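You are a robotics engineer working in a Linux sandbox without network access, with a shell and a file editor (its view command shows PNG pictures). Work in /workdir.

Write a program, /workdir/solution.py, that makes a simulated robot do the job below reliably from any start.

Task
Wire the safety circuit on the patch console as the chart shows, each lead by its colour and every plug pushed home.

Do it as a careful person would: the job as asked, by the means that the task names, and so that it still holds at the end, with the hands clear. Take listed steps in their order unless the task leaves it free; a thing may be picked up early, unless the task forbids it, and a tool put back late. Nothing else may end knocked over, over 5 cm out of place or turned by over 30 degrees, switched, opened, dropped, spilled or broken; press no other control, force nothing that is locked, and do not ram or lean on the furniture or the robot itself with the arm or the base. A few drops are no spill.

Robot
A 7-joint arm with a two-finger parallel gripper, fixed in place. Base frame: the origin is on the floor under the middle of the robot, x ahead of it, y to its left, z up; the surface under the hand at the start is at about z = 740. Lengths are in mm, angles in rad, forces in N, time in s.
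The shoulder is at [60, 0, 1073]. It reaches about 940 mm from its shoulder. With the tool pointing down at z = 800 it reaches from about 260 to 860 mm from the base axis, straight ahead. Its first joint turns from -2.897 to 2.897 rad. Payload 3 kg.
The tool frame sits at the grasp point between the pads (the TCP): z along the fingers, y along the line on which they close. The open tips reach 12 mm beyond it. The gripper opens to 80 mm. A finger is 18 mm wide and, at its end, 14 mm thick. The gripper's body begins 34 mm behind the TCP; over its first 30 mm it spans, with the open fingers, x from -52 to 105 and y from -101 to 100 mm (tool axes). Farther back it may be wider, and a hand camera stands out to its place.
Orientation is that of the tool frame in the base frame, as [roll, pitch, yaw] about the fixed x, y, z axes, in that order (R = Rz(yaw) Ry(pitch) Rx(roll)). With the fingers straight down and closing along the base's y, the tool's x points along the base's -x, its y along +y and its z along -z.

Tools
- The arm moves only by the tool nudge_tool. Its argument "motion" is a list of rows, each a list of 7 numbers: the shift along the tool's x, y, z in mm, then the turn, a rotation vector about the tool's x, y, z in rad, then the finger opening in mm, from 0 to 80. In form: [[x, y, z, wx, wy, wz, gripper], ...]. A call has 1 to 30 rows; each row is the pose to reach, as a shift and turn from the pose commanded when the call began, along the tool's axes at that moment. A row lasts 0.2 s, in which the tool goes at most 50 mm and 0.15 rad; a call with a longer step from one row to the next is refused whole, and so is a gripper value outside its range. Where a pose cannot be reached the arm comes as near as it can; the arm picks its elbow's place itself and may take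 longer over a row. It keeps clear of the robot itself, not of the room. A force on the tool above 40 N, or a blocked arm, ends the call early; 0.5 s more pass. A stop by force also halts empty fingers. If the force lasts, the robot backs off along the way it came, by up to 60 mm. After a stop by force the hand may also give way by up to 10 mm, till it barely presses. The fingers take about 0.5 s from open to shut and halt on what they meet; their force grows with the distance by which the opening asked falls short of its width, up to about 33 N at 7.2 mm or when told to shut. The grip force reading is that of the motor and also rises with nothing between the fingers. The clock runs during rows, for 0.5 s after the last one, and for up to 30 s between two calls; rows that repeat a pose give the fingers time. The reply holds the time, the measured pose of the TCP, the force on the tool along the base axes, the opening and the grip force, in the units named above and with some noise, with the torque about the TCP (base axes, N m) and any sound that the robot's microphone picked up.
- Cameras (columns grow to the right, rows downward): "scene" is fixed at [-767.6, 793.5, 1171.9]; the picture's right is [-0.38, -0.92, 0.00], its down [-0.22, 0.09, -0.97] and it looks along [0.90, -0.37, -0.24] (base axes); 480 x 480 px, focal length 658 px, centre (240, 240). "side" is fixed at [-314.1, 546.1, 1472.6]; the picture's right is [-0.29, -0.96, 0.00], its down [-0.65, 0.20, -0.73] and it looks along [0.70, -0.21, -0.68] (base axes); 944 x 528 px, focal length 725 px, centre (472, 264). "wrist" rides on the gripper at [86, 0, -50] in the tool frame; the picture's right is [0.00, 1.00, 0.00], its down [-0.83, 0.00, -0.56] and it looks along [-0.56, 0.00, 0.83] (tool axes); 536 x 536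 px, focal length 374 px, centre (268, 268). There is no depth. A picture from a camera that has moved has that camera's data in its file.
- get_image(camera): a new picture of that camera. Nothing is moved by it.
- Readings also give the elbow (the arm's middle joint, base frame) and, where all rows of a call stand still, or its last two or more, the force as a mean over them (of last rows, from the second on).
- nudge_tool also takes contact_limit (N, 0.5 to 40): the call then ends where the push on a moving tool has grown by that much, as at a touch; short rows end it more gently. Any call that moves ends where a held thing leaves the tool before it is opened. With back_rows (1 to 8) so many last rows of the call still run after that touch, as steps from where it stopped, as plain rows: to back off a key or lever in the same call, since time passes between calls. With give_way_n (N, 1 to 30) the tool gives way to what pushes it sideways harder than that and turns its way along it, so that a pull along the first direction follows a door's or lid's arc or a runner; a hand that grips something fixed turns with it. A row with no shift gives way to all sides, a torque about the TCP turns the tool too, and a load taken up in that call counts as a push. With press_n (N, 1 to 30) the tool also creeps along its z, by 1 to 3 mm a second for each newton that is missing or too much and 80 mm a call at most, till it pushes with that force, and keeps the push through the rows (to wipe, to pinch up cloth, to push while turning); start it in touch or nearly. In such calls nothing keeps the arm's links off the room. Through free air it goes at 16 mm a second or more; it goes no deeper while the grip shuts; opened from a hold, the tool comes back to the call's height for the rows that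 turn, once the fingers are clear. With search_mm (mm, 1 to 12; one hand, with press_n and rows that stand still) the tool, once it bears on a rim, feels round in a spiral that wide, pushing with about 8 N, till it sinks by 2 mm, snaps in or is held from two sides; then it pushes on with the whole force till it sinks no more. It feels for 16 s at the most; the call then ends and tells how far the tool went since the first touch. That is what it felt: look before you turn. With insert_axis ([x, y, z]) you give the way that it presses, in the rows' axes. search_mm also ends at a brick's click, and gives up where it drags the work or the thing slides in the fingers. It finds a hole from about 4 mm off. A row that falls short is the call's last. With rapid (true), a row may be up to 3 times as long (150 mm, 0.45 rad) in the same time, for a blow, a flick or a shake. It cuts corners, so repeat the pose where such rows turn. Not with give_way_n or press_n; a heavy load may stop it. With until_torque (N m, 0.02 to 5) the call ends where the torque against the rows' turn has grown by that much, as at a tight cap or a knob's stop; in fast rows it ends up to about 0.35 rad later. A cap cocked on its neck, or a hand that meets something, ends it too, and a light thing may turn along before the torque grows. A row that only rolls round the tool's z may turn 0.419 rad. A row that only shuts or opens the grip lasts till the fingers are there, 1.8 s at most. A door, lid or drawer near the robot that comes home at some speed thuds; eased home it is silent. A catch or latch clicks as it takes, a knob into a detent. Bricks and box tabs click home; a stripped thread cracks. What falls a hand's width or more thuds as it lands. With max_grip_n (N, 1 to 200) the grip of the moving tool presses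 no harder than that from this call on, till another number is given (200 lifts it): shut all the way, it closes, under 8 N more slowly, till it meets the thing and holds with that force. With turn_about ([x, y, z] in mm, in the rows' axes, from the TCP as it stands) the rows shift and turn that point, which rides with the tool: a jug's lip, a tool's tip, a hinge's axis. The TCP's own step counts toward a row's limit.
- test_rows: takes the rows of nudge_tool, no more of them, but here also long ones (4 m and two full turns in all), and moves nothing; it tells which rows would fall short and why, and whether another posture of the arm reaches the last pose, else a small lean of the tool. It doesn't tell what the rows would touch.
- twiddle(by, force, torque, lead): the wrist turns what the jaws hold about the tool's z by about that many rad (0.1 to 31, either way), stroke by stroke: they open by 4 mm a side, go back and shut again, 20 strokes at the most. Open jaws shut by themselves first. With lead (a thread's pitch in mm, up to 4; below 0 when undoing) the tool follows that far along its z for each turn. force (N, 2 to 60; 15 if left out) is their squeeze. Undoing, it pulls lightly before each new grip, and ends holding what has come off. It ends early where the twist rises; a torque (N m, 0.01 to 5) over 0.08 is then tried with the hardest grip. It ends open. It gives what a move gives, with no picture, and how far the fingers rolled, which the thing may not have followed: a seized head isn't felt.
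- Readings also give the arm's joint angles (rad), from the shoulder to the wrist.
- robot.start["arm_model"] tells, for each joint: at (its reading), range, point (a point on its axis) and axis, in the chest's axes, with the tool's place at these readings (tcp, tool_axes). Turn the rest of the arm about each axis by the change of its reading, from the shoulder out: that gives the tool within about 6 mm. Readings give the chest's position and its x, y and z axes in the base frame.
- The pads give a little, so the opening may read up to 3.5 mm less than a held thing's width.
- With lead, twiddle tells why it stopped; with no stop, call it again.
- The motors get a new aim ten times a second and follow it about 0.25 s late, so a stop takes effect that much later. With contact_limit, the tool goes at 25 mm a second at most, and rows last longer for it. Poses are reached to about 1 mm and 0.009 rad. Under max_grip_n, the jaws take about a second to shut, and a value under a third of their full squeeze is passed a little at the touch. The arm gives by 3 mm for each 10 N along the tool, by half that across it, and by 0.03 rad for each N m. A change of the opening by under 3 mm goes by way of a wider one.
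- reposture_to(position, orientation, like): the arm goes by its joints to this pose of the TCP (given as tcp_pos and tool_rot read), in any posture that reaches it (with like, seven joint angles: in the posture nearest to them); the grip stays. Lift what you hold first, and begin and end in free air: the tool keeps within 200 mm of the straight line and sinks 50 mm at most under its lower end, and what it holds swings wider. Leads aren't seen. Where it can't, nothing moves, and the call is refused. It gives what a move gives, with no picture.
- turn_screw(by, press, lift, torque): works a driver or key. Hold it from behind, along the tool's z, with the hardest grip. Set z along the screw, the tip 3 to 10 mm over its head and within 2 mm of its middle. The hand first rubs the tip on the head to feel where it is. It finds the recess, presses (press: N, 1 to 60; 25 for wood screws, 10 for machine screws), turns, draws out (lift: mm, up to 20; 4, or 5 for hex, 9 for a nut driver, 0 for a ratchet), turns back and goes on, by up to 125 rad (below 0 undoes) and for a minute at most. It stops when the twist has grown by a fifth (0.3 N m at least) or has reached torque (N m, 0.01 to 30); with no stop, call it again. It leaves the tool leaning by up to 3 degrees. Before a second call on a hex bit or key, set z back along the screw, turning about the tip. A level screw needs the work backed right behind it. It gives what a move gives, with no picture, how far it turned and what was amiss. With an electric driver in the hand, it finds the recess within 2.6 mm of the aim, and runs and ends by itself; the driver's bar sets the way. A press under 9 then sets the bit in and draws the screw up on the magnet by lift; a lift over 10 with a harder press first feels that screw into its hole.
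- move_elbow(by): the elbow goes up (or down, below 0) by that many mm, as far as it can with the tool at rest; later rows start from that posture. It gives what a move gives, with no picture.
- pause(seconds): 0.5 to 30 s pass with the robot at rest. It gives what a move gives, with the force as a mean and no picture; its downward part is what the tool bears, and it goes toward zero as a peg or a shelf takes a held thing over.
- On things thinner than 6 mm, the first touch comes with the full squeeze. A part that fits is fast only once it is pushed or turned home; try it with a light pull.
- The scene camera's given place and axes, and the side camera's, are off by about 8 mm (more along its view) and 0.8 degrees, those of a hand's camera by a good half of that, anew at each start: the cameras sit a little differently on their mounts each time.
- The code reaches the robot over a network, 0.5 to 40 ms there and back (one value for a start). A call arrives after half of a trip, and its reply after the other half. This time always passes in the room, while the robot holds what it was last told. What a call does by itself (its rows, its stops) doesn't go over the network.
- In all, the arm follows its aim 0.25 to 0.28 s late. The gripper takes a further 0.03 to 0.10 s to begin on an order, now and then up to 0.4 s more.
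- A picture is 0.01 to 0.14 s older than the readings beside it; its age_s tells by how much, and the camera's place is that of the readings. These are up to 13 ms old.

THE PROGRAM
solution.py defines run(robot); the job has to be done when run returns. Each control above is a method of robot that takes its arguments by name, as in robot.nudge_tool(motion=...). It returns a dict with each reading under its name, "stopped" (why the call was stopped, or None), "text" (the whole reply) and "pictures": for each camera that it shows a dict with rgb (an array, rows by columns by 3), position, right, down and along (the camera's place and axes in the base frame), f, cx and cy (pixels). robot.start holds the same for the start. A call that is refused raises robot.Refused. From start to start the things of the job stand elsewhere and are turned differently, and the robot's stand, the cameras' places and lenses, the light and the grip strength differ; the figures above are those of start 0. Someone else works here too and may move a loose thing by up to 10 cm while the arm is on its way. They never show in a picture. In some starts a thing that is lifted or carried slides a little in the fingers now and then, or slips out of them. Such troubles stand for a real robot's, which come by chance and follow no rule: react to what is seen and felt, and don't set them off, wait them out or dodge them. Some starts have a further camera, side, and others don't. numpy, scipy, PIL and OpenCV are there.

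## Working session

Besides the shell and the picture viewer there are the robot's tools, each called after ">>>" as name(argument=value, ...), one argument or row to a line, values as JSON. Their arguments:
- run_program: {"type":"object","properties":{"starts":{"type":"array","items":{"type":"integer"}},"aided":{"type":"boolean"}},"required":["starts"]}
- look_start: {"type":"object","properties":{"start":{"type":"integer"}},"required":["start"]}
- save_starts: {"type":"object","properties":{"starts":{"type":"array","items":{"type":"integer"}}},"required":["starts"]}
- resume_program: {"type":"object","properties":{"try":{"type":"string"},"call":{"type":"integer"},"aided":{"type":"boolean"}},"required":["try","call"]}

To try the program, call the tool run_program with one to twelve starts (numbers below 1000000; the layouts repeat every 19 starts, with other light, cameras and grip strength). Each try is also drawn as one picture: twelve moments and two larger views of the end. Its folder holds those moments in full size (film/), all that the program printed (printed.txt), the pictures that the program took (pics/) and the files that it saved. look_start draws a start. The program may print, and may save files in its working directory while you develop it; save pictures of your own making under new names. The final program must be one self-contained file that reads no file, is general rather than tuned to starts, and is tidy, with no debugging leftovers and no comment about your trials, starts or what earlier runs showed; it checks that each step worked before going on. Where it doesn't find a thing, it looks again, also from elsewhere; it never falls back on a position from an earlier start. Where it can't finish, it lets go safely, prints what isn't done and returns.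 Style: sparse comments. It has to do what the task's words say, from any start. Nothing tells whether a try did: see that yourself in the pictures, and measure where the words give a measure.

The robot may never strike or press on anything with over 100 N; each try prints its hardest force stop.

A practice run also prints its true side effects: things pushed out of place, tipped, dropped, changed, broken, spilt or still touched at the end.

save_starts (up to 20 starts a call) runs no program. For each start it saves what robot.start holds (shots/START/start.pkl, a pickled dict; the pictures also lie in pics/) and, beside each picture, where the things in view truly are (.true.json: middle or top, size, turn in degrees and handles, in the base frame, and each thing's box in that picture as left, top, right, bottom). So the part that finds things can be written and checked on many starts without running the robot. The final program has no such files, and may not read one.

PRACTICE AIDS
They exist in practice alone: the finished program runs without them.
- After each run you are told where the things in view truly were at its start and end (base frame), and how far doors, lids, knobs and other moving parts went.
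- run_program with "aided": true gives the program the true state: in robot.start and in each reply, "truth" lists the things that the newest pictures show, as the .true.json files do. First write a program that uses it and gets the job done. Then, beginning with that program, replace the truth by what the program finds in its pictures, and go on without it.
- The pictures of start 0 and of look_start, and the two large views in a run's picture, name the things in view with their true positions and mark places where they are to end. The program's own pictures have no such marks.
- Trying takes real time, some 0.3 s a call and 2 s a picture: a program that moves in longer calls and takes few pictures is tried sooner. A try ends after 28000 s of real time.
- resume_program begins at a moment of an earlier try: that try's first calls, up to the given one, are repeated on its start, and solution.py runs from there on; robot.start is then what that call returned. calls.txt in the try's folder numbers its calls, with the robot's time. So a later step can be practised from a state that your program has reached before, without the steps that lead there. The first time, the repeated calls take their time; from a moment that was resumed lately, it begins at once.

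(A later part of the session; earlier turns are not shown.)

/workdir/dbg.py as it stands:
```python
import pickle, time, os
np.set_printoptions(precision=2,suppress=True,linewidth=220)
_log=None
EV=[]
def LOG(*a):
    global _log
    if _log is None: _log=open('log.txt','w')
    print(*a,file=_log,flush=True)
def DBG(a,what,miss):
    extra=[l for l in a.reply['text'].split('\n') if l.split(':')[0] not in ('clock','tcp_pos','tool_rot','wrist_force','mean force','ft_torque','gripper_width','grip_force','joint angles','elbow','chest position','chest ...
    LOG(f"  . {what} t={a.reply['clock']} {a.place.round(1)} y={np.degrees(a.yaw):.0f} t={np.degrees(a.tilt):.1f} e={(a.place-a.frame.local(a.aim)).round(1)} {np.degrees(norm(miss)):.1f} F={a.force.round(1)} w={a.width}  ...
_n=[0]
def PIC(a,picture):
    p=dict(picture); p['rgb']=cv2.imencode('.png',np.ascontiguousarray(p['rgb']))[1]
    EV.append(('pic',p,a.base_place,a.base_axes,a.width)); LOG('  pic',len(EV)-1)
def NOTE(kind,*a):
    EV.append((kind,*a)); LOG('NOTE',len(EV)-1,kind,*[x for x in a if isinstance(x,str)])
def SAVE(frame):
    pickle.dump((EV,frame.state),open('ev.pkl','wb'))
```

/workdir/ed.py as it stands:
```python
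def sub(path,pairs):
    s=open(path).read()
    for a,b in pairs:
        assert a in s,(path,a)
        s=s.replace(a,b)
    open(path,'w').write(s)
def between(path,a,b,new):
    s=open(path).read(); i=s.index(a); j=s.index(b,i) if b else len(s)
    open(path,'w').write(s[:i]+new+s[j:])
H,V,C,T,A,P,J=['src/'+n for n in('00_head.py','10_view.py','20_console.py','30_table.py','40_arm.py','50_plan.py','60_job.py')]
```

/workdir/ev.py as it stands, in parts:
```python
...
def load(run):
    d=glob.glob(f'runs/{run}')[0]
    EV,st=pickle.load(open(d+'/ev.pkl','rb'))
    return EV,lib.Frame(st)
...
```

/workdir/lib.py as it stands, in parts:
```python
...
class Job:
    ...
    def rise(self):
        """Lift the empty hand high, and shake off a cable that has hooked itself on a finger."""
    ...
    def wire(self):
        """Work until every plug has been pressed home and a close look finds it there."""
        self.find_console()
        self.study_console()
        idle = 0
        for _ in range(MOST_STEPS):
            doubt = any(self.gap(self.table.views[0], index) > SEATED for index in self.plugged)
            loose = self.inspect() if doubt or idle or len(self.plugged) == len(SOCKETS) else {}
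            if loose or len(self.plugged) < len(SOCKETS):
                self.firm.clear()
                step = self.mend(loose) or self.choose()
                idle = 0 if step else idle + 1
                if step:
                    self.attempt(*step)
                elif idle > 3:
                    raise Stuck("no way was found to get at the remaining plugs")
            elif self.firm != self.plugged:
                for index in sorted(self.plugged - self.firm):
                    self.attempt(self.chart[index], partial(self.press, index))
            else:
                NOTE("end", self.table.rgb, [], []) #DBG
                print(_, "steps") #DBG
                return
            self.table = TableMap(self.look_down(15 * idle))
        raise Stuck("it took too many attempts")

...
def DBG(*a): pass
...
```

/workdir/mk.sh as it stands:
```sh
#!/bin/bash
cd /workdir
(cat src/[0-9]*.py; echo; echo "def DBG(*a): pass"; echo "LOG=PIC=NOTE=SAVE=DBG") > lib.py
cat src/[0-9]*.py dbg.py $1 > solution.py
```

```bash
cd /workdir && ./mk.sh && grep -a -v "^  pic" runs/023_start85/log.txt | cut -c1-150 | sed -n 5,40p; grep -a -B1 "pushed" runs/023_start85/log.txt | cut -c1-110
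```

```text
  . go t=1272.2 [ -31.7 -123.7  180.5] y=-0 t=-20.2 e=[-1.7 -3.7  0.5] 0.2 F=[-1.  -0.1 -0.5] w=79.3 q=[ 0.37  0.6   0.29  1.57 -0.22  1.34 -0.06] 
seated {0: np.float64(1.0), 1: np.float64(0.5), 2: np.float64(0.5), 3: np.float64(0.5), 4: np.float64(0.5), 5: np.float64(0.0), 6: np.float64(1.0), 7:
  . go t=1274.6 [-70.2 214.5 150. ] y=0 t=25.0 e=[-0.9 -1.5  0. ] 0.1 F=[ 0.8 -0.1  0.5] w=23.8 q=[ 1.01  0.36  0.07  2.22 -0.81  0.2   1.06] 
  . go t=1275.6 [-37.6 214.3  76.8] y=0 t=24.8 e=[-2.  -1.7 -1.2] 0.4 F=[-0.4  0.6  0.5] w=23.8 q=[ 1.07  0.59 -0.03  2.06 -0.91  0.12  1.15] 
  . go t=1276.5 [-30.4 216.5  68.1] y=0 t=24.9 e=[0.6 0.5 0.1] 0.2 F=[ 0.4 -1.3  0.3] w=23.8 q=[ 1.08  0.63 -0.03  2.02 -0.91  0.12  1.15] 
  . go t=1277.5 [-31.1 217.5  67.7] y=0 t=24.9 e=[-0.1  1.5 -0.3] 0.3 F=[-0.1  0.3  0.8] w=23.8 q=[ 1.08  0.63 -0.04  2.02 -0.91  0.11  1.16] 
  . go t=1278.4 [-30.4 216.2  68.1] y=0 t=24.9 e=[0.6 0.2 0.1] 0.3 F=[-0.4  0.  -0.3] w=23.8 q=[ 1.08  0.63 -0.03  2.02 -0.91  0.11  1.15] 
  . go t=1280.0 [-25.  215.5  55.8] y=0 t=24.9 e=[ 0.4 -0.5 -0.2] 0.2 F=[ 0.1 -0.1 -0.5] w=23.8 q=[ 1.09  0.67 -0.05  1.99 -0.91  0.1   1.16] 
  . go t=1281.5 [-24.  215.8  53.4] y=0 t=24.9 e=[-0.  -0.2  0.4] 0.2 F=[-0.3  0.4 -0.4] w=23.8 q=[ 1.09  0.68 -0.05  1.98 -0.91  0.1   1.16] 
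  . go t=1282.9 [-24.1 215.7  53.5] y=0 t=24.9 e=[-0.1 -0.1  0.1] 0.2 F=[-0.4  0.1  0.2] w=11.3 q=[ 1.09  0.68 -0.05  1.98 -0.91  0.1   1.16] 
  . go t=1284.6 [-24.  216.7  53.7] y=0 t=24.5 e=[-8.   0.9  0.2] 0.4 F=[ 0.8 -0.6 -0.7] w=11.3 q=[ 1.08  0.67 -0.04  1.98 -0.9   0.11  1.15] ["stoppe
NOTE 5 pushed [-24.     0.66  11.71] 
  . go t=1285.9 [-24.  216.7  53.7] y=0 t=24.5 e=[0. 0. 0.] 0.0 F=[-0.4 -0.3 -0.2] w=24.4 q=[ 1.08  0.68 -0.04  1.98 -0.9   0.11  1.15] 
  . go t=1287.1 [-45.6 216.7  79.3] y=0 t=24.6 e=[0.4 0.1 0.6] 0.1 F=[-0.4  1.8  0.2] w=24.4 q=[ 1.09  0.57 -0.04  2.08 -0.91  0.12  1.16] 
  . go t=1294.5 [-43.3 217.2 249.3] y=-0 t=0.0 e=[ 2.3  0.4 -0.7] 0.2 F=[ 0.1  0.4 -0.8] w=24.4 q=[ 0.69  0.37  0.48  1.83 -0.2   0.99  0.48] 
  . go t=1295.8 [-68.3 168.3 150.2] y=-0 t=25.3 e=[0.9 0.3 0.2] 0.4 F=[-0.5  0.5 -0.2] w=24.4 q=[ 0.89  0.34  0.11  2.27 -0.85  0.15  1.01] 
  . go t=1296.9 [-34.  167.4  78.3] y=0 t=24.8 e=[ 1.7 -0.6  0.3] 0.3 F=[ 0.1 -0.  -0.3] w=24.4 q=[ 0.97  0.57 -0.01  2.09 -0.96  0.08  1.11] 
  . go t=1297.9 [-31.9 169.9  67.3] y=0 t=24.9 e=[-0.9  1.9 -0.7] 0.2 F=[-0.4  0.1  0.3] w=24.4 q=[ 0.99  0.61 -0.04  2.07 -0.97  0.07  1.14] 
  . go t=1298.8 [-31.5 167.4  68.2] y=-0 t=24.7 e=[-0.5 -0.6  0.2] 0.5 F=[ 0.6 -0.1 -0.7] w=24.4 q=[ 0.98  0.6  -0.02  2.07 -0.96  0.07  1.13] 
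  . go t=1300.4 [-25.6 167.5  55.7] y=-0 t=24.9 e=[-0.2 -0.5 -0.3] 0.2 F=[-0.3 -0.7 -0.3] w=24.4 q=[ 1.    0.65 -0.05  2.04 -0.97  0.06  1.15] 
  . go t=1301.9 [-24.9 167.7  53. ] y=-0 t=24.9 e=[-0.9 -0.3  0. ] 0.1 F=[ 0.3 -0.1 -0.5] w=24.4 q=[ 1.01  0.65 -0.06  2.03 -0.98  0.06  1.15] 
  . go t=1303.3 [-25.2 168.5  53.1] y=-0 t=24.9 e=[-0.4  0.8  0.1] 0.1 F=[-0.4  1.5  0.2] w=11.0 q=[ 1.01  0.65 -0.05  2.03 -0.98  0.05  1.15] 
  . go t=1304.9 [-25.  168.6  53.1] y=0 t=24.5 e=[-9.   0.1  0. ] 0.4 F=[-1.2  2.2  1. ] w=11.0 q=[ 0.99  0.65 -0.04  2.03 -0.96  0.07  1.13] ["stoppe
NOTE 6 pushed [-25.02   0.58  11.11] 
  . go t=1306.0 [-24.5 167.7  53.3] y=0 t=24.5 e=[ 0.5 -0.9  0.2] 0.1 F=[-0.4  0.3 -0.2] w=24.1 q=[ 0.99  0.65 -0.04  2.03 -0.96  0.07  1.13] 
  . go t=1307.2 [-46.2 167.3  77. ] y=0 t=24.5 e=[ 0.3 -0.3 -1.3] 0.1 F=[ 0.5  0.2 -1.1] w=24.1 q=[ 1.    0.56 -0.04  2.13 -0.97  0.07  1.14] 
  . go t=1314.6 [-45.2 169.2 250.8] y=-0 t=-0.0 e=[1.  1.8 0.8] 0.4 F=[ 0.5 -0.2  0.4] w=24.1 q=[ 0.56  0.33  0.54  1.9  -0.2   0.96  0.41] 
  . go t=1315.9 [-70.3 120.8 150.2] y=0 t=25.3 e=[-1.1  0.8  0.2] 0.4 F=[ 0.8 -0.1  0.6] w=24.1 q=[ 0.75  0.31  0.15  2.32 -0.87  0.12  0.94] 
  . go t=1316.9 [-35.4 118.7  79. ] y=0 t=24.9 e=[ 0.2 -1.3  1. ] 0.2 F=[ 0.4 -0.  -0.5] w=24.1 q=[ 0.87  0.56  0.    2.13 -0.99  0.04  1.07] 
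  . go t=1317.8 [-30.8 119.9  67.3] y=0 t=24.9 e=[ 0.2 -0.1 -0.7] 0.1 F=[0.2 1.5 1.1] w=24.1 q=[ 0.89  0.59 -0.03  2.1  -1.    0.02  1.09] 
  . go t=1318.8 [-31.5 120.6  67.3] y=0 t=24.9 e=[-0.5  0.6 -0.7] 0.1 F=[-0.4  0.3  0.1] w=24.1 q=[ 0.89  0.59 -0.03  2.1  -1.01  0.02  1.09] 
  . go t=1320.3 [-25.5 119.9  56.4] y=0 t=24.9 e=[-0.1 -0.1  0.4] 0.1 F=[ 0.1 -0.2 -0.1] w=24.1 q=[ 0.9   0.63 -0.04  2.07 -1.01  0.01  1.09] 
  . go t=1321.9 [-24.1 119.9  53.1] y=0 t=24.9 e=[-0.1 -0.1  0.1] 0.1 F=[-1.   0.1 -0.4] w=24.1 q=[ 0.91  0.64 -0.05  2.06 -1.01  0.01  1.1 ] 
  . go t=1323.2 [-24.3 120.4  53.1] y=0 t=24.9 e=[-0.2  0.5  0. ] 0.2 F=[-0.7  1.2 -0. ] w=11.4 q=[ 0.91  0.64 -0.05  2.06 -1.01  0.01  1.1 ] 
  . go t=1324.9 [-24.2 120.5  53.3] y=0 t=24.6 e=[-8.2  0.1  0.2] 0.4 F=[-0.1  0.6 -0.3] w=11.4 q=[ 0.89  0.64 -0.03  2.06 -1.    0.02  1.08] ["stoppe
NOTE 7 pushed [-24.2    0.5   11.31] 
  . go t=1284.6 [-24.  216.7  53.7] y=0 t=24.5 e=[-8.   0.9  0.2] 0.4 F=[ 0.8 -0.6 -0.7] w=11.3 q=[ 1.08  0.67
NOTE 5 pushed [-24.     0.66  11.71] 
--
  . go t=1304.9 [-25.  168.6  53.1] y=0 t=24.5 e=[-9.   0.1  0. ] 0.4 F=[-1.2  2.2  1. ] w=11.0 q=[ 0.99  0.65
NOTE 6 pushed [-25.02   0.58  11.11] 
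--
  . go t=1324.9 [-24.2 120.5  53.3] y=0 t=24.6 e=[-8.2  0.1  0.2] 0.4 F=[-0.1  0.6 -0.3] w=11.4 q=[ 0.89  0.64
NOTE 7 pushed [-24.2    0.5   11.31] 
--
  . go t=1345.2 [-23.2  72.4  53.7] y=0 t=24.7 e=[-7.2 -0.   0.2] 0.6 F=[-0.6  0.2  0.8] w=11.1 q=[ 0.83  0.63
NOTE 8 pushed [-23.25   0.41  11.71] 
--
  . go t=1365.8 [-25.6  23.7  53.8] y=0 t=24.9 e=[-9.6  0.2 -0.3] 0.2 F=[-2.5  2.3  2.4] w=11.3 q=[ 0.74  0.62
NOTE 9 pushed [-25.61  -0.3   11.81] 
--
  . go t=1385.8 [-24.1 -23.5  53.5] y=-0 t=24.8 e=[-8.1  0.2  0.1] 0.4 F=[ 0.4 -0.2  0.1] w=11.2 q=[ 0.64  0.6
NOTE 10 pushed [-24.09   0.46  11.51] 
--
  . go t=1405.9 [-23.3 -72.1  53.1] y=0 t=24.4 e=[-7.3 -0.   0.2] 0.6 F=[-0.1  0.3  0.2] w=11.2 q=[ 0.48  0.63
NOTE 11 pushed [-23.34  -0.12  11.11] 
--
  . go t=1427.8 [ -24.  -120.    51.9] y=0 t=24.4 e=[-8.  -0.1  0.1] 0.6 F=[-3.1  1.8  0.4] w=11.5 q=[ 0.35  0
NOTE 12 pushed [-24.01   0.01   9.91] 
--
  . go t=1448.4 [ -21.4 -167.7   53.9] y=0 t=24.8 e=[-5.4 -0.1 -0.1] 0.6 F=[0.6 0.8 0.2] w=11.5 q=[ 0.24  0.67
NOTE 13 pushed [-21.36   0.35  11.91] 
--
  . go t=1468.6 [ -23.3 -215.9   54.2] y=-0 t=24.5 e=[-7.3  0.1  0.3] 0.4 F=[-1.2 -0.1  0.2] w=10.9 q=[ 0.19  
NOTE 14 pushed [-23.3    0.06  12.21] 
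```

View /workdir/runs/023_start85/film.png

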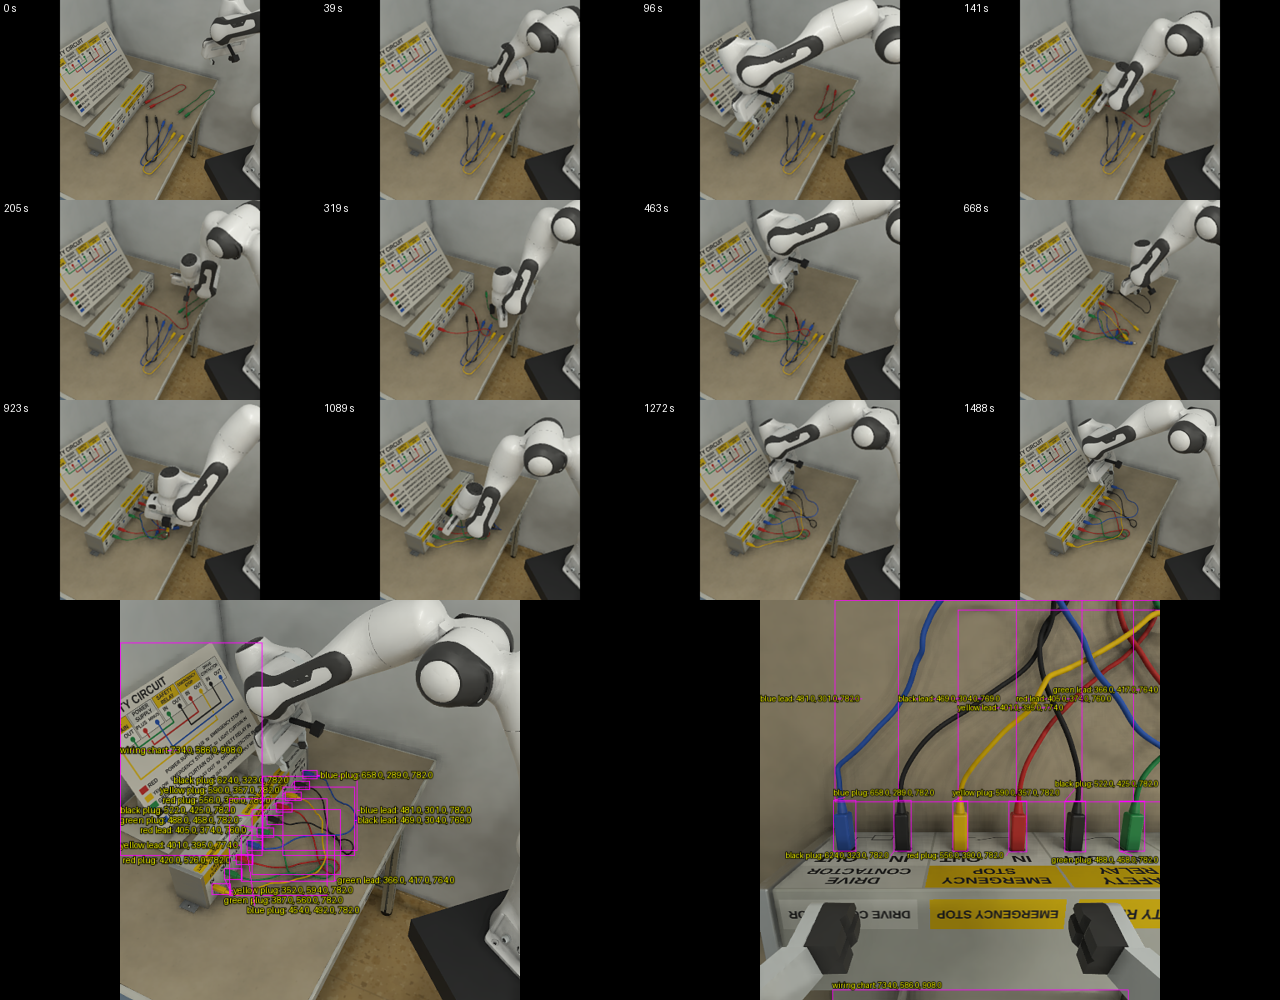

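```bash
cd /workdir && python - <<'EOF'
from ed import *
sub(J,[('''                print(_, "steps") #DBG
                return
''','''                print(_, "steps") #DBG
                self.rise()
                return
''')])
EOF
./mk.sh; cat mx.py | head -30; python - <<'EOF'
import pickle,cv2,numpy as np
EV,_=pickle.load(open('/workdir/runs/021_start85/ev.pkl','rb'))
ims=[cv2.imdecode(e[1]['rgb'],1)[...,::-1] for e in EV[:4] if e[0]=='pic']
cv2.imwrite('/workdir/view/chart.png',cv2.resize(ims[2] if len(ims)>2 else ims[-1],None,fx=2,fy=2,interpolation=cv2.INTER_CUBIC))
EOF
```

```text
import sys,ev,dv
ims,lab=[],[]
for arg in sys.argv[1:]:
    run,idx=arg.split(':'); EV,F=ev.load(run)
    for i in map(int,idx.split(',')):
        e=EV[i]
        ims.append(ev.view(EV,F,i).rgb if e[0]=='pic' else ev.mp(e)[30:,160:-160]); lab.append(f'{run[9:]}:{i} {e[4] if e[0]!="pic" and len(e)>4 else ""}')
import numpy as np,cv2
def fit(im):
    s=400/im.shape[1]; im=cv2.resize(im,None,fx=s,fy=s,interpolation=cv2.INTER_AREA); out=np.zeros((400,400,3),np.uint8); out[:im.shape[0],:im.shape[1]]=im[:400,:400]; return out
dv.sheet([fit(i) for i in ims],5,'view/pics.png',w=360,labels=lab)
```

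View /workdir/view/chart.png

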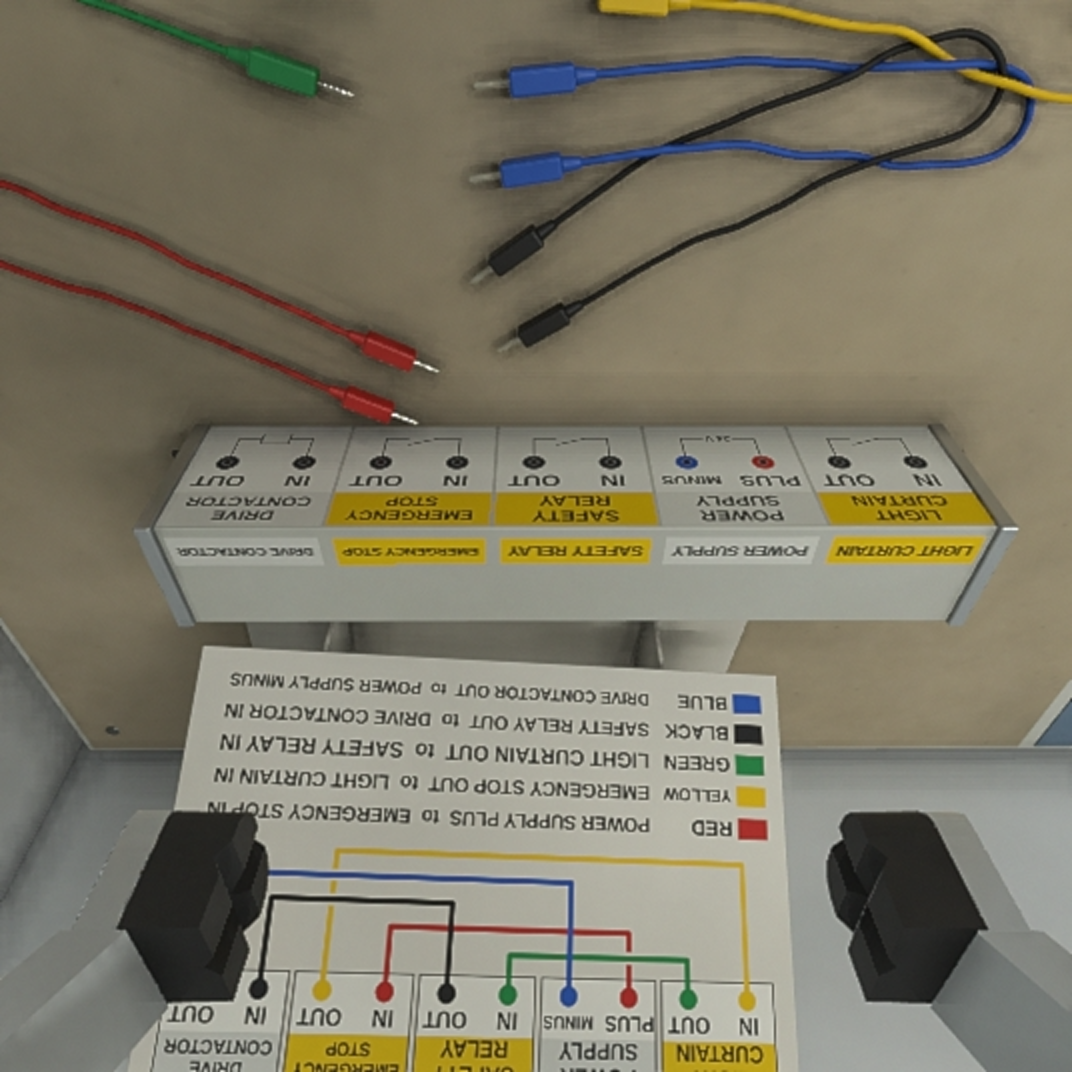

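>>> run_program(
  starts=[304,307,315,316,318,322,313,305,306,308,309,310],
)

```text
start 304: the program ran to its end; ended at 1331 s after 651 calls; force stops 0; side effects: none; picture: runs/024_start304/film.png
truly, at the start (base frame, mm): red lead middle [548.0, 226.0, 743.0]; red plug middle [423.0, 293.0, 746.0], turned 150.0 degrees; red plug middle [444.0, 330.0, 746.0], turned 150.0 degrees; yellow lead middle [81.0, 339.0, 742.0]; yellow plug middle [198.0, 251.0, 746.0], turned -134.0 degrees; yellow plug middle [218.0, 288.0, 746.0], turned -145.0 degrees; green lead middle [456.0, 168.0, 743.0]; green plug middle [310.0, 170.0, 746.0], turned 166.0 degrees; green plug middle [316.0, 211.0, 746.0], turned 160.0 degrees; black lead middle [232.0, 490.0, 743.0]; black plug middle [338.0, 390.0, 746.0], turned 139.0 degrees; black plug middle [362.0, 424.0, 746.0], turned 132.0 degrees; blue lead middle [145.0, 469.0, 743.0]; blue plug middle [234.0, 354.0, 746.0], turned 123.0 degrees; blue plug middle [263.0, 384.0, 746.0], turned 125.0 degrees
truly, at the end (base frame, mm): red lead middle [277.0, 342.0, 759.0]; red plug middle [450.0, 355.0, 782.0], turned -45.0 degrees; red plug middle [314.0, 491.0, 782.0], turned 153.0 degrees; yellow lead middle [296.0, 370.0, 770.0]; yellow plug middle [246.0, 559.0, 782.0], turned 179.0 degrees; yellow plug middle [484.0, 321.0, 782.0], turned -120.0 degrees; green lead middle [228.0, 437.0, 762.0]; green plug middle [382.0, 423.0, 782.0], turned -41.0 degrees; green plug middle [280.0, 525.0, 782.0], turned -18.0 degrees; black lead middle [367.0, 257.0, 762.0]; black plug middle [518.0, 287.0, 782.0], turned 109.0 degrees; black plug middle [416.0, 389.0, 782.0], turned 156.0 degrees; blue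 lead middle [378.0, 287.0, 767.0]; blue plug middle [552.0, 253.0, 782.0], turned 134.0 degrees; blue plug middle [348.0, 457.0, 782.0], turned -31.0 degrees; wiring chart middle [575.0, 619.0, 908.0], turned -50.0 degrees
17 steps

start 307: the program ran to its end; ended at 1151 s after 581 calls; force stops 0; side effects: none; picture: runs/024_start307/film.png
truly, at the start (base frame, mm): red lead middle [507.0, -89.0, 743.0]; red plug middle [458.0, 37.0, 746.0], turned 130.0 degrees; red plug middle [494.0, 59.0, 746.0], turned 117.0 degrees; yellow lead middle [315.0, 359.0, 743.0]; yellow plug middle [337.0, 214.0, 746.0], turned 121.0 degrees; yellow plug middle [377.0, 227.0, 746.0], turned 129.0 degrees; green lead middle [346.0, -179.0, 743.0]; green plug middle [356.0, -34.0, 746.0], turned 73.0 degrees; green plug middle [397.0, -43.0, 746.0], turned 66.0 degrees; black lead middle [532.0, 351.0, 743.0]; black plug middle [517.0, 214.0, 746.0], turned 67.0 degrees; black plug middle [558.0, 204.0, 746.0], turned 78.0 degrees; blue lead middle [408.0, 228.0, 743.0]; blue plug middle [355.0, 90.0, 746.0], turned 75.0 degrees; blue plug middle [397.0, 86.0, 746.0], turned 86.0 degrees
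truly, at the end (base frame, mm): red lead middle [452.0, 126.0, 760.0]; red plug middle [569.0, 33.0, 782.0], turned -88.0 degrees; red plug middle [570.0, 225.0, 782.0], turned 86.0 degrees; yellow lead middle [475.0, 149.0, 770.0]; yellow plug middle [569.0, -15.0, 782.0], turned 84.0 degrees; yellow plug middle [570.0, 321.0, 782.0], turned -88.0 degrees; green lead middle [433.0, 184.0, 759.0]; green plug middle [570.0, 273.0, 782.0], turned -93.0 degrees; green plug middle [570.0, 129.0, 782.0], turned 85.0 degrees; black lead middle [443.0, 14.0, 757.0]; black plug middle [569.0, -63.0, 782.0], turned 70.0 degrees; black plug middle [569.0, 81.0, 782.0], turned -90.0 degrees; blue lead middle [471.0, 36.0, 764.0]; blue plug middle [569.0, -111.0, 782.0], turned 71.0 degrees; blue plug middle [570.0, 177.0, 782.0], turned 104.0 degrees; wiring chart middle [809.0, 89.0, 908.0], turned -92.0 degrees
15 steps

start 315: the program ran to its end; ended at 1337 s after 642 calls; force stops 1, the hardest at 40 N; side effects: none; picture: runs/024_start315/film.png
truly, at the start (base frame, mm): red lead middle [499.0, -178.0, 743.0]; red plug middle [479.0, -34.0, 746.0], turned 92.0 degrees; red plug middle [521.0, -34.0, 746.0], turned 92.0 degrees; yellow lead middle [505.0, 192.0, 743.0]; yellow plug middle [444.0, 59.0, 746.0], turned 82.0 degrees; yellow plug middle [484.0, 47.0, 746.0], turned 84.0 degrees; green lead middle [293.0, -81.0, 742.0]; green plug middle [317.0, 63.0, 746.0], turned -17.0 degrees; green plug middle [357.0, 50.0, 746.0], turned 2.0 degrees; black lead middle [536.0, 329.0, 743.0]; black plug middle [513.0, 192.0, 746.0], turned 46.0 degrees; black plug middle [554.0, 181.0, 746.0], turned 79.0 degrees; blue lead middle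 [353.0, 288.0, 743.0]; blue plug middle [420.0, 158.0, 746.0], turned 112.0 degrees; blue plug middle [454.0, 182.0, 746.0], turned 115.0 degrees; wiring chart middle [813.0, 201.0, 908.0], turned -76.0 degrees
truly, at the end (base frame, mm): red lead middle [449.0, 133.0, 763.0]; red plug middle [569.0, 225.0, 782.0], turned -91.0 degrees; red plug middle [569.0, 33.0, 782.0], turned -77.0 degrees; yellow lead middle [473.0, 147.0, 765.0]; yellow plug middle [569.0, -15.0, 782.0], turned 94.0 degrees; yellow plug middle [570.0, 321.0, 782.0], turned 75.0 degrees; green lead middle [444.0, 187.0, 769.0]; green plug middle [570.0, 273.0, 782.0], turned -93.0 degrees; green plug middle [569.0, 129.0, 782.0], turned -131.0 degrees; black lead middle [443.0, 9.0, 755.0]; black plug middle [569.0, -63.0, 782.0], turned -90.0 degrees; black plug middle [569.0, 81.0, 782.0], turned -83.0 degrees; blue lead middle [471.0, 32.0, 765.0]; blue plug middle [569.0, -111.0, 782.0], turned -90.0 degrees; blue plug middle [570.0, 177.0, 782.0], turned -79.0 degrees; wiring chart middle [813.0, 201.0, 908.0], turned -76.0 degrees
17 steps

start 316: the program ran to its end; ended at 1567 s after 711 calls; force stops 0; side effects: none; picture: runs/024_start316/film.png
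truly, at the start (base frame, mm): red lead middle [435.0, 221.0, 745.0]; red plug middle [312.0, 301.0, 746.0], turned -81.0 degrees; red plug middle [341.0, 331.0, 746.0], turned -123.0 degrees; yellow lead middle [3.0, 410.0, 741.0]; yellow plug middle [131.0, 339.0, 746.0], turned -107.0 degrees; yellow plug middle [145.0, 378.0, 746.0], turned -124.0 degrees; green lead middle [400.0, 207.0, 743.0]; green plug middle [257.0, 212.0, 746.0], turned -134.0 degrees; green plug middle [259.0, 253.0, 746.0], turned -147.0 degrees; black lead middle [196.0, 559.0, 743.0]; black plug middle [291.0, 459.0, 746.0], turned 117.0 degrees; black plug middle [325.0, 484.0, 746.0], turned 128.0 degrees; blue lead middle [126.0, 447.0, 743.0]; blue plug middle [234.0, 350.0, 746.0], turned 133.0 degrees; blue plug middle [258.0, 385.0, 746.0], turned 135.0 degrees
truly, at the end (base frame, mm): red lead middle [300.0, 336.0, 762.0]; red plug middle [314.0, 491.0, 782.0], turned -42.0 degrees; red plug middle [450.0, 355.0, 782.0], turned 135.0 degrees; yellow lead middle [285.0, 364.0, 761.0]; yellow plug middle [484.0, 321.0, 782.0], turned -19.0 degrees; yellow plug middle [246.0, 559.0, 782.0], turned 150.0 degrees; green lead middle [272.0, 360.0, 760.0]; green plug middle [280.0, 525.0, 782.0], turned 46.0 degrees; green plug middle [382.0, 423.0, 782.0], turned -36.0 degrees; black lead middle [378.0, 295.0, 765.0]; black plug middle [518.0, 287.0, 782.0], turned -55.0 degrees; black plug middle [416.0, 389.0, 782.0], turned -26.0 degrees; blue lead middle [365.0, 275.0, 756.0]; blue plug middle [552.0, 253.0, 782.0], turned -40.0 degrees; blue plug middle [348.0, 457.0, 782.0], turned 138.0 degrees; wiring chart middle [651.0, 549.0, 908.0], turned -49.0 degrees
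19 steps

start 318: the program ran to its end; ended at 1424 s after 660 calls; force stops 0; side effects: none; picture: runs/024_start318/film.png
truly, at the start (base frame, mm): red lead middle [470.0, 212.0, 743.0]; red plug middle [373.0, 318.0, 746.0], turned 121.0 degrees; red plug middle [407.0, 342.0, 746.0], turned 130.0 degrees; yellow lead middle [133.0, 400.0, 743.0]; yellow plug middle [208.0, 274.0, 746.0], turned 139.0 degrees; yellow plug middle [241.0, 301.0, 746.0], turned 135.0 degrees; green lead middle [542.0, 98.0, 743.0]; green plug middle [417.0, 174.0, 746.0], turned 136.0 degrees; green plug middle [443.0, 206.0, 746.0], turned 130.0 degrees; black lead middle [241.0, 503.0, 743.0]; black plug middle [326.0, 384.0, 746.0], turned 128.0 degrees; black plug middle [356.0, 413.0, 746.0], turned 121.0 degrees; blue lead middle [155.0, 464.0, 743.0]; blue plug middle [246.0, 349.0, 746.0], turned 127.0 degrees; blue plug middle [275.0, 380.0, 746.0], turned 126.0 degrees
truly, at the end (base frame, mm): red lead middle [323.0, 418.0, 764.0]; red plug middle [450.0, 355.0, 782.0], turned -50.0 degrees; red plug middle [314.0, 491.0, 782.0], turned -12.0 degrees; yellow lead middle [299.0, 377.0, 772.0]; yellow plug middle [484.0, 321.0, 782.0], turned -46.0 degrees; yellow plug middle [246.0, 559.0, 782.0], turned 135.0 degrees; green lead middle [241.0, 386.0, 755.0]; green plug middle [382.0, 423.0, 782.0], turned 134.0 degrees; green plug middle [280.0, 525.0, 782.0], turned -44.0 degrees; black lead middle [370.0, 240.0, 759.0]; black plug middle [416.0, 389.0, 782.0], turned -46.0 degrees; black plug middle [518.0, 287.0, 782.0], turned -45.0 degrees; blue lead middle [372.0, 279.0, 767.0]; blue plug middle [348.0, 457.0, 782.0], turned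 38.0 degrees; blue plug middle [552.0, 253.0, 782.0], turned -11.0 degrees; wiring chart middle [663.0, 527.0, 908.0], turned -39.0 degrees
red lead: the plug is covered; trying again
19 steps

start 322: the program ran to its end; ended at 2069 s after 991 calls; force stops 1, the hardest at 40 N; side effects: none; picture: runs/024_start322/film.png
truly, at the start (base frame, mm): red lead middle [506.0, -105.0, 743.0]; red plug middle [477.0, 28.0, 746.0], turned 120.0 degrees; red plug middle [516.0, 43.0, 746.0], turned 108.0 degrees; yellow lead middle [398.0, 266.0, 743.0]; yellow plug middle [328.0, 138.0, 746.0], turned 77.0 degrees; yellow plug middle [368.0, 123.0, 746.0], turned 81.0 degrees; green lead middle [316.0, -107.0, 742.0]; green plug middle [358.0, 32.0, 746.0], turned 29.0 degrees; green plug middle [396.0, 15.0, 746.0], turned 30.0 degrees; black lead middle [513.0, 378.0, 743.0]; black plug middle [520.0, 234.0, 746.0], turned -76.0 degrees; black plug middle [559.0, 236.0, 746.0], turned 91.0 degrees; blue lead middle [465.0, 299.0, 745.0]; blue plug middle [422.0, 152.0, 746.0], turned 74.0 degrees; blue plug middle [463.0, 162.0, 746.0], turned 52.0 degrees; wiring chart middle [787.0, 30.0, 908.0], turned -92.0 degrees
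truly, at the end (base frame, mm): red lead middle [455.0, 141.0, 766.0]; red plug middle [569.0, 225.0, 782.0], turned 89.0 degrees; red plug middle [569.0, 33.0, 782.0], turned 97.0 degrees; yellow lead middle [480.0, 156.0, 781.0]; yellow plug middle [569.0, 321.0, 782.0], turned -89.0 degrees; yellow plug middle [569.0, -15.0, 782.0], turned -91.0 degrees; green lead middle [441.0, 218.0, 769.0]; green plug middle [569.0, 273.0, 782.0], turned 18.0 degrees; green plug middle [569.0, 129.0, 782.0], turned 90.0 degrees; black lead middle [437.0, -4.0, 759.0]; black plug middle [569.0, 81.0, 782.0], turned -72.0 degrees; black plug middle [569.0, -63.0, 782.0], turned -94.0 degrees; blue lead middle [500.0, 22.0, 773.0]; blue plug middle [569.0, -111.0, 782.0], turned 92.0 degrees; blue plug middle [569.0, 177.0, 782.0], turned 179.0 degrees; wiring chart middle [787.0, 30.0, 908.0], turned -92.0 degrees
red lead: the plug isn't square in the fingers; trying again
yellow lead: the plug is covered; trying again
yellow lead: the lead is caught; trying again
yellow lead: the cable is too near the console; trying again
yellow lead: the lead is caught; trying again
blue lead: the plug may not be home; trying again
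31 steps

start 313: the program ran to its end; ended at 1423 s after 679 calls; force stops 0; side effects: none; picture: runs/024_start313/film.png
truly, at the start (base frame, mm): red lead middle [619.0, 204.0, 743.0]; red plug middle [552.0, 334.0, 746.0], turned 111.0 degrees; red plug middle [591.0, 347.0, 746.0], turned 112.0 degrees; yellow lead middle [236.0, 397.0, 749.0]; yellow plug middle [309.0, 267.0, 746.0], turned -158.0 degrees; yellow plug middle [335.0, 297.0, 746.0], turned 8.0 degrees; green lead middle [515.0, 68.0, 743.0]; green plug middle [431.0, 188.0, 746.0], turned 96.0 degrees; green plug middle [469.0, 207.0, 746.0], turned 94.0 degrees; black lead middle [329.0, 404.0, 745.0]; black plug middle [457.0, 342.0, 746.0], turned -105.0 degrees; black plug middle [477.0, 384.0, 746.0], turned -166.0 degrees; blue lead middle [298.0, 402.0, 744.0]; blue plug middle [388.0, 291.0, 746.0], turned 56.0 degrees; blue plug middle [420.0, 316.0, 746.0], turned -36.0 degrees
truly, at the end (base frame, mm): red lead middle [403.0, 378.0, 757.0]; red plug middle [420.0, 526.0, 782.0], turned 179.0 degrees; red plug middle [556.0, 391.0, 782.0], turned -73.0 degrees; yellow lead middle [403.0, 410.0, 773.0]; yellow plug middle [352.0, 594.0, 782.0], turned 162.0 degrees; yellow plug middle [590.0, 357.0, 782.0], turned -91.0 degrees; green lead middle [352.0, 423.0, 764.0]; green plug middle [488.0, 459.0, 782.0], turned -87.0 degrees; green plug middle [386.0, 560.0, 782.0], turned 145.0 degrees; black lead middle [482.0, 272.0, 758.0]; black plug middle [522.0, 425.0, 782.0], turned 10.0 degrees; black plug middle [624.0, 323.0, 782.0], turned 121.0 degrees; blue lead middle [482.0, 321.0, 769.0]; blue plug middle [658.0, 289.0, 782.0], turned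 62.0 degrees; blue plug middle [454.0, 492.0, 782.0], turned -33.0 degrees; wiring chart middle [734.0, 586.0, 908.0], turned -50.0 degrees
yellow lead: the lead is caught; trying again
yellow lead: the plug may not be home; trying again
19 steps

start 305: the program ran to its end; ended at 1412 s after 691 calls; force stops 0; side effects: none; picture: runs/024_start305/film.png
truly, at the start (base frame, mm): red lead middle [665.0, 246.0, 743.0]; red plug middle [575.0, 362.0, 746.0], turned 122.0 degrees; red plug middle [612.0, 382.0, 746.0], turned 123.0 degrees; yellow lead middle [197.0, 565.0, 743.0]; yellow plug middle [247.0, 427.0, 746.0], turned 127.0 degrees; yellow plug middle [284.0, 447.0, 746.0], turned 129.0 degrees; green lead middle [522.0, 266.0, 743.0]; green plug middle [405.0, 354.0, 746.0], turned 130.0 degrees; green plug middle [434.0, 383.0, 746.0], turned 123.0 degrees; black lead middle [320.0, 672.0, 742.0]; black plug middle [393.0, 565.0, 746.0], turned 102.0 degrees; black plug middle [433.0, 575.0, 746.0], turned 16.0 degrees; blue lead middle [395.0, 577.0, 747.0]; blue plug middle [447.0, 446.0, 746.0], turned 89.0 degrees; blue plug middle [485.0, 463.0, 746.0], turned 52.0 degrees
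truly, at the end (base frame, mm): red lead middle [396.0, 435.0, 759.0]; red plug middle [556.0, 461.0, 782.0], turned -40.0 degrees; red plug middle [420.0, 597.0, 782.0], turned 145.0 degrees; yellow lead middle [391.0, 472.0, 765.0]; yellow plug middle [590.0, 428.0, 782.0], turned 177.0 degrees; yellow plug middle [352.0, 665.0, 782.0], turned 142.0 degrees; green lead middle [358.0, 483.0, 764.0]; green plug middle [386.0, 631.0, 782.0], turned 138.0 degrees; green plug middle [488.0, 529.0, 782.0], turned -58.0 degrees; black lead middle [474.0, 367.0, 765.0]; black plug middle [624.0, 394.0, 782.0], turned 108.0 degrees; black plug middle [522.0, 495.0, 782.0], turned 14.0 degrees; blue lead middle [479.0, 369.0, 762.0]; blue plug middle [454.0, 563.0, 782.0], turned -45.0 degrees; blue plug middle [658.0, 360.0, 782.0], turned -33.0 degrees; wiring chart middle [720.0, 610.0, 908.0], turned -44.0 degrees
blue lead: the cable is too near the console; trying again
green lead: the plug has slipped out; trying again
20 steps

start 306: the program ran to its end; ended at 1489 s after 694 calls; force stops 0; side effects: none; picture: runs/024_start306/film.png
truly, at the start (base frame, mm): red lead middle [578.0, 337.0, 743.0]; red plug middle [456.0, 418.0, 746.0], turned 140.0 degrees; red plug middle [484.0, 449.0, 746.0], turned 141.0 degrees; yellow lead middle [94.0, 592.0, 743.0]; yellow plug middle [180.0, 474.0, 746.0], turned 143.0 degrees; yellow plug middle [210.0, 503.0, 746.0], turned 145.0 degrees; green lead middle [455.0, 145.0, 736.0]; green plug middle [407.0, 282.0, 746.0], turned -11.0 degrees; green plug middle [448.0, 290.0, 746.0], turned 8.0 degrees; black lead middle [302.0, 602.0, 743.0]; black plug middle [433.0, 541.0, 746.0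], turned -122.0 degrees; black plug middle [446.0, 570.0, 746.0], turned -112.0 degrees; blue lead middle [276.0, 578.0, 745.0]; blue plug middle [285.0, 434.0, 746.0], turned -135.0 degrees; blue plug middle [351.0, 445.0, 746.0], turned -164.0 degrees
truly, at the end (base frame, mm): red lead middle [369.0, 481.0, 762.0]; red plug middle [385.0, 632.0, 782.0], turned -18.0 degrees; red plug middle [521.0, 497.0, 782.0], turned -64.0 degrees; yellow lead middle [370.0, 508.0, 767.0]; yellow plug middle [555.0, 463.0, 782.0], turned 124.0 degrees; yellow plug middle [317.0, 700.0, 782.0], turned -51.0 degrees; green lead middle [317.0, 526.0, 762.0]; green plug middle [453.0, 565.0, 782.0], turned -45.0 degrees; green plug middle [351.0, 666.0, 782.0], turned 154.0 degrees; black lead middle [431.0, 393.0, 767.0]; black plug middle [588.0, 429.0, 782.0], turned 128.0 degrees; black plug middle [487.0, 531.0, 782.0], turned -43.0 degrees; blue lead middle [429.0, 420.0, 767.0]; blue plug middle [419.0, 598.0, 782.0], turned 126.0 degrees; blue plug middle [622.0, 395.0, 782.0], turned -60.0 degrees; wiring chart middle [663.0, 684.0, 908.0], turned -51.0 degrees
19 steps

start 308: the program ran to its end; ended at 1427 s after 648 calls; force stops 0; side effects: none; picture: runs/024_start308/film.png
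truly, at the start (base frame, mm): red lead middle [425.0, 258.0, 743.0]; red plug middle [376.0, 395.0, 746.0], turned 104.0 degrees; red plug middle [417.0, 404.0, 746.0], turned 105.0 degrees; yellow lead middle [154.0, 591.0, 743.0]; yellow plug middle [166.0, 445.0, 746.0], turned -42.0 degrees; yellow plug middle [208.0, 455.0, 746.0], turned 134.0 degrees; green lead middle [375.0, 180.0, 741.0]; green plug middle [318.0, 314.0, 746.0], turned 14.0 degrees; green plug middle [359.0, 325.0, 746.0], turned 27.0 degrees; black lead middle [253.0, 644.0, 743.0]; black plug middle [326.0, 517.0, 746.0], turned 122.0 degrees; black plug middle [359.0, 543.0, 746.0], turned 115.0 degrees; blue lead middle [103.0, 613.0, 744.0]; blue plug middle [219.0, 528.0, 746.0], turned 131.0 degrees; blue plug middle [238.0, 554.0, 746.0], turned -35.0 degrees
truly, at the end (base frame, mm): red lead middle [301.0, 524.0, 762.0]; red plug middle [314.0, 632.0, 782.0], turned 134.0 degrees; red plug middle [450.0, 497.0, 782.0], turned -36.0 degrees; yellow lead middle [296.0, 505.0, 762.0]; yellow plug middle [246.0, 700.0, 782.0], turned 161.0 degrees; yellow plug middle [484.0, 463.0, 782.0], turned -83.0 degrees; green lead middle [238.0, 536.0, 761.0]; green plug middle [382.0, 565.0, 782.0], turned 128.0 degrees; green plug middle [280.0, 666.0, 782.0], turned 141.0 degrees; black lead middle [371.0, 393.0, 764.0]; black plug middle [518.0, 429.0, 782.0], turned 134.0 degrees; black plug middle [416.0, 531.0, 782.0], turned -19.0 degrees; blue lead middle [382.0, 434.0, 768.0]; blue plug middle [348.0, 599.0, 782.0], turned 135.0 degrees; blue plug middle [552.0, 395.0, 782.0], turned -154.0 degrees; wiring chart middle [637.0, 671.0, 908.0], turned -45.0 degrees
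18 steps

start 309: the program ran to its end; ended at 1070 s after 549 calls; force stops 0; side effects: none; picture: runs/024_start309/film.png
truly, at the start (base frame, mm): red lead middle [624.0, 270.0, 743.0]; red plug middle [498.0, 345.0, 746.0], turned 143.0 degrees; red plug middle [525.0, 378.0, 746.0], turned 144.0 degrees; yellow lead middle [129.0, 570.0, 743.0]; yellow plug middle [220.0, 456.0, 746.0], turned 146.0 degrees; yellow plug middle [249.0, 486.0, 746.0], turned 148.0 degrees; green lead middle [448.0, 266.0, 743.0]; green plug middle [323.0, 341.0, 746.0], turned 136.0 degrees; green plug middle [349.0, 374.0, 746.0], turned 129.0 degrees; black lead middle [350.0, 605.0, 743.0]; black plug middle [446.0, 494.0, 746.0], turned 133.0 degrees; black plug middle [473.0, 526.0, 746.0], turned 126.0 degrees; blue lead middle [215.0, 641.0, 743.0]; blue plug middle [278.0, 509.0, 746.0], turned 111.0 degrees; blue plug middle [313.0, 533.0, 746.0], turned 113.0 degrees
truly, at the end (base frame, mm): red lead middle [412.0, 437.0, 761.0]; red plug middle [420.0, 597.0, 782.0], turned 118.0 degrees; red plug middle [556.0, 461.0, 782.0], turned -53.0 degrees; yellow lead middle [392.0, 470.0, 764.0]; yellow plug middle [590.0, 427.0, 782.0], turned -53.0 degrees; yellow plug middle [353.0, 665.0, 782.0], turned -63.0 degrees; green lead middle [345.0, 493.0, 757.0]; green plug middle [488.0, 529.0, 782.0], turned 113.0 degrees; green plug middle [386.0, 631.0, 782.0], turned 134.0 degrees; black lead middle [470.0, 386.0, 760.0]; black plug middle [522.0, 495.0, 782.0], turned -50.0 degrees; black plug middle [624.0, 394.0, 782.0], turned 33.0 degrees; blue lead middle [487.0, 395.0, 764.0]; blue plug middle [658.0, 360.0, 782.0], turned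 -45.0 degrees; blue plug middle [454.0, 563.0, 782.0], turned -59.0 degrees; wiring chart middle [647.0, 698.0, 908.0], turned -56.0 degrees
14 steps

start 310: the program ran to its end; ended at 1190 s after 610 calls; force stops 0; side effects: none; picture: runs/024_start310/film.png
truly, at the start (base frame, mm): red lead middle [636.0, 255.0, 743.0]; red plug middle [513.0, 334.0, 746.0], turned 141.0 degrees; red plug middle [541.0, 366.0, 746.0], turned 142.0 degrees; yellow lead middle [157.0, 528.0, 743.0]; yellow plug middle [214.0, 393.0, 746.0], turned 130.0 degrees; yellow plug middle [250.0, 415.0, 746.0], turned 132.0 degrees; green lead middle [466.0, 185.0, 743.0]; green plug middle [352.0, 277.0, 746.0], turned 128.0 degrees; green plug middle [383.0, 305.0, 746.0], turned 121.0 degrees; black lead middle [324.0, 522.0, 743.0]; black plug middle [408.0, 399.0, 746.0], turned 125.0 degrees; black plug middle [434.0, 432.0, 746.0], turned 138.0 degrees; blue lead middle [293.0, 577.0, 744.0]; blue plug middle [303.0, 435.0, 746.0], turned 103.0 degrees; blue plug middle [345.0, 441.0, 746.0], turned 88.0 degrees; wiring chart middle [666.0, 666.0, 908.0], turned -44.0 degrees
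truly, at the end (base frame, mm): red lead middle [359.0, 437.0, 762.0]; red plug middle [349.0, 597.0, 782.0], turned 138.0 degrees; red plug middle [485.0, 461.0, 782.0], turned 133.0 degrees; yellow lead middle [323.0, 469.0, 763.0]; yellow plug middle [519.0, 427.0, 782.0], turned 144.0 degrees; yellow plug middle [282.0, 665.0, 782.0], turned -163.0 degrees; green lead middle [286.0, 518.0, 764.0]; green plug middle [315.0, 631.0, 782.0], turned 134.0 degrees; green plug middle [418.0, 529.0, 782.0], turned -53.0 degrees; black lead middle [395.0, 374.0, 764.0]; black plug middle [451.0, 495.0, 782.0], turned 124.0 degrees; black plug middle [553.0, 393.0, 782.0], turned -36.0 degrees; blue lead middle [392.0, 388.0, 757.0]; blue plug middle [587.0, 360.0, 782.0], turned 121.0 degrees; blue plug middle [383.0, 563.0, 782.0], turned 151.0 degrees; wiring chart middle [666.0, 666.0, 908.0], turned -44.0 degrees
green lead: the plug has moved; trying again
16 steps
```

```bash
cd /workdir && cp -r src old/src_024 && for s in 315 322; do echo == $s; grep -a -n "stopped" runs/024_start$s/log.txt | grep -a -v "contact_limit\|touch" | cut -c1-330 | head -5; done; grep -a -h -o "stopped[^0-9]*" runs/024_start3*/log.txt | sort | uniq -c
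```

```text
== 315
82:  . go t=131.4 [-25.3 -24.8  51.8] y=-0 t=24.1 e=[-9.3 -0.2  0.4] 0.6 F=[-1.8 -1.   0.5] w=11.0 q=[ 0.74  0.6  -0.72  2.45 -0.95 -0.37  1.18] ['heard: snap', "stopped in row 11: the force on the tool changed by as much as was asked; the commanded pose now lies on the row's line, as far along as the tool got"]
121:  . go t=201.8 [ -25.9 -168.9   52.2] y=-0 t=24.7 e=[-9.9  0.2 -0.2] 0.6 F=[-1.2 -0.2  0.4] w=11.1 q=[-0.21  0.47  0.01  2.57 -0.24 -0.33  0.04] ['heard: snap', "stopped in row 11: the force on the tool changed by as much as was asked; the commanded pose now lies on the row's line, as far along as the tool got"]
196:  . go t=330.7 [-24.1 215.7  53.3] y=-0 t=24.7 e=[-8.1  0.2 -0.1] 0.4 F=[ 0.5 -1.6 -0.3] w=11.3 q=[ 0.98  0.61 -0.44  2.21 -0.57  0.03  1.23] ['heard: snap', "stopped in row 11: the force on the tool changed by as much as was asked; the commanded pose now lies on the row's line, as far along as the tool got"]
236:  . go t=398.3 [ -24.7 -120.8   52.2] y=-0 t=24.5 e=[-8.7  0.2  0.1] 0.3 F=[ 0.3 -0.5 -0.1] w=11.0 q=[-0.35  0.51  0.43  2.54  0.6  -0.37 -0.62] ['heard: snap', "stopped in row 11: the force on the tool changed by as much as was asked; the commanded pose now lies on the row's line, as far along as the tool got"]
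309:  . go t=527.8 [-26.8 -72.9  53.3] y=-1 t=24.5 e=[-10.8   0.1   0.1] 0.6 F=[-3.1 -2.6  0.5] w=10.9 q=[ 0.1   0.46  0.02  2.59  0.2  -0.34 -0.07] ['heard: snap', "stopped in row 11: the force on the tool changed by as much as was asked; the commanded pose now lies on the row's line, as far along as the tool got"]
== 322
113:  . go t=238.6 [-25.8 -24.1  51.9] y=-0 t=24.5 e=[-9.8  0.   0.5] 0.5 F=[-2.  -0.9  0.5] w=11.4 q=[ 0.17  0.48  0.13  2.53  0.55 -0.33 -0.28] ['heard: snap', "stopped in row 11: the force on the tool changed by as much as was asked; the commanded pose now lies on the row's line, as far along as the tool got"]
154:  . go t=301.8 [ -27.  -168.2   56.9] y=-0 t=24.6 e=[-11.    0.1   0. ] 0.3 F=[-2.2  0.3  1.2] w=10.7 q=[ 0.09  0.5  -0.4   2.5  -0.83 -0.38  0.63] ['heard: snap', "stopped in row 10: the force on the tool changed by as much as was asked; the commanded pose now lies on the row's line, as far along as the tool got"]
225:  . go t=430.1 [-25.9 -72.3  52.2] y=0 t=24.7 e=[-9.9 -0.2 -0.4] 0.3 F=[-4.   1.9 -1.6] w=11.1 q=[ 0.01  0.47  0.13  2.58  0.3  -0.35 -0.2 ] ['heard: snap', "stopped in row 10: the force on the tool changed by as much as was asked; the commanded pose now lies on the row's line, as far along as the tool got"]
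428:  . go t=780.0 [-40.1 119.6  51.2] y=-0 t=24.8 e=[-5.5  0.  -1.8] 0.2 F=[-0.   0.9 -1.8] w=11.3 q=[ 0.95  0.59 -0.65  2.29 -1.28 -0.16  1.78] ["stopped in row 7: the force on the tool changed by as much as was asked; the commanded pose now lies on the row's line, as far along as the tool got"]
431:  . go t=785.8 [-24.9 119.8  50.7] y=0 t=25.1 e=[-8.9 -0.2  0.2] 0.5 F=[-0.   1.1 -0.2] w=11.3 q=[ 0.9   0.59 -0.59  2.28 -1.16 -0.14  1.63] ["stopped in row 6: the force on the tool changed by as much as was asked; the commanded pose now lies on the row's line, as far along as the tool got"]
    265 stopped in row 
```

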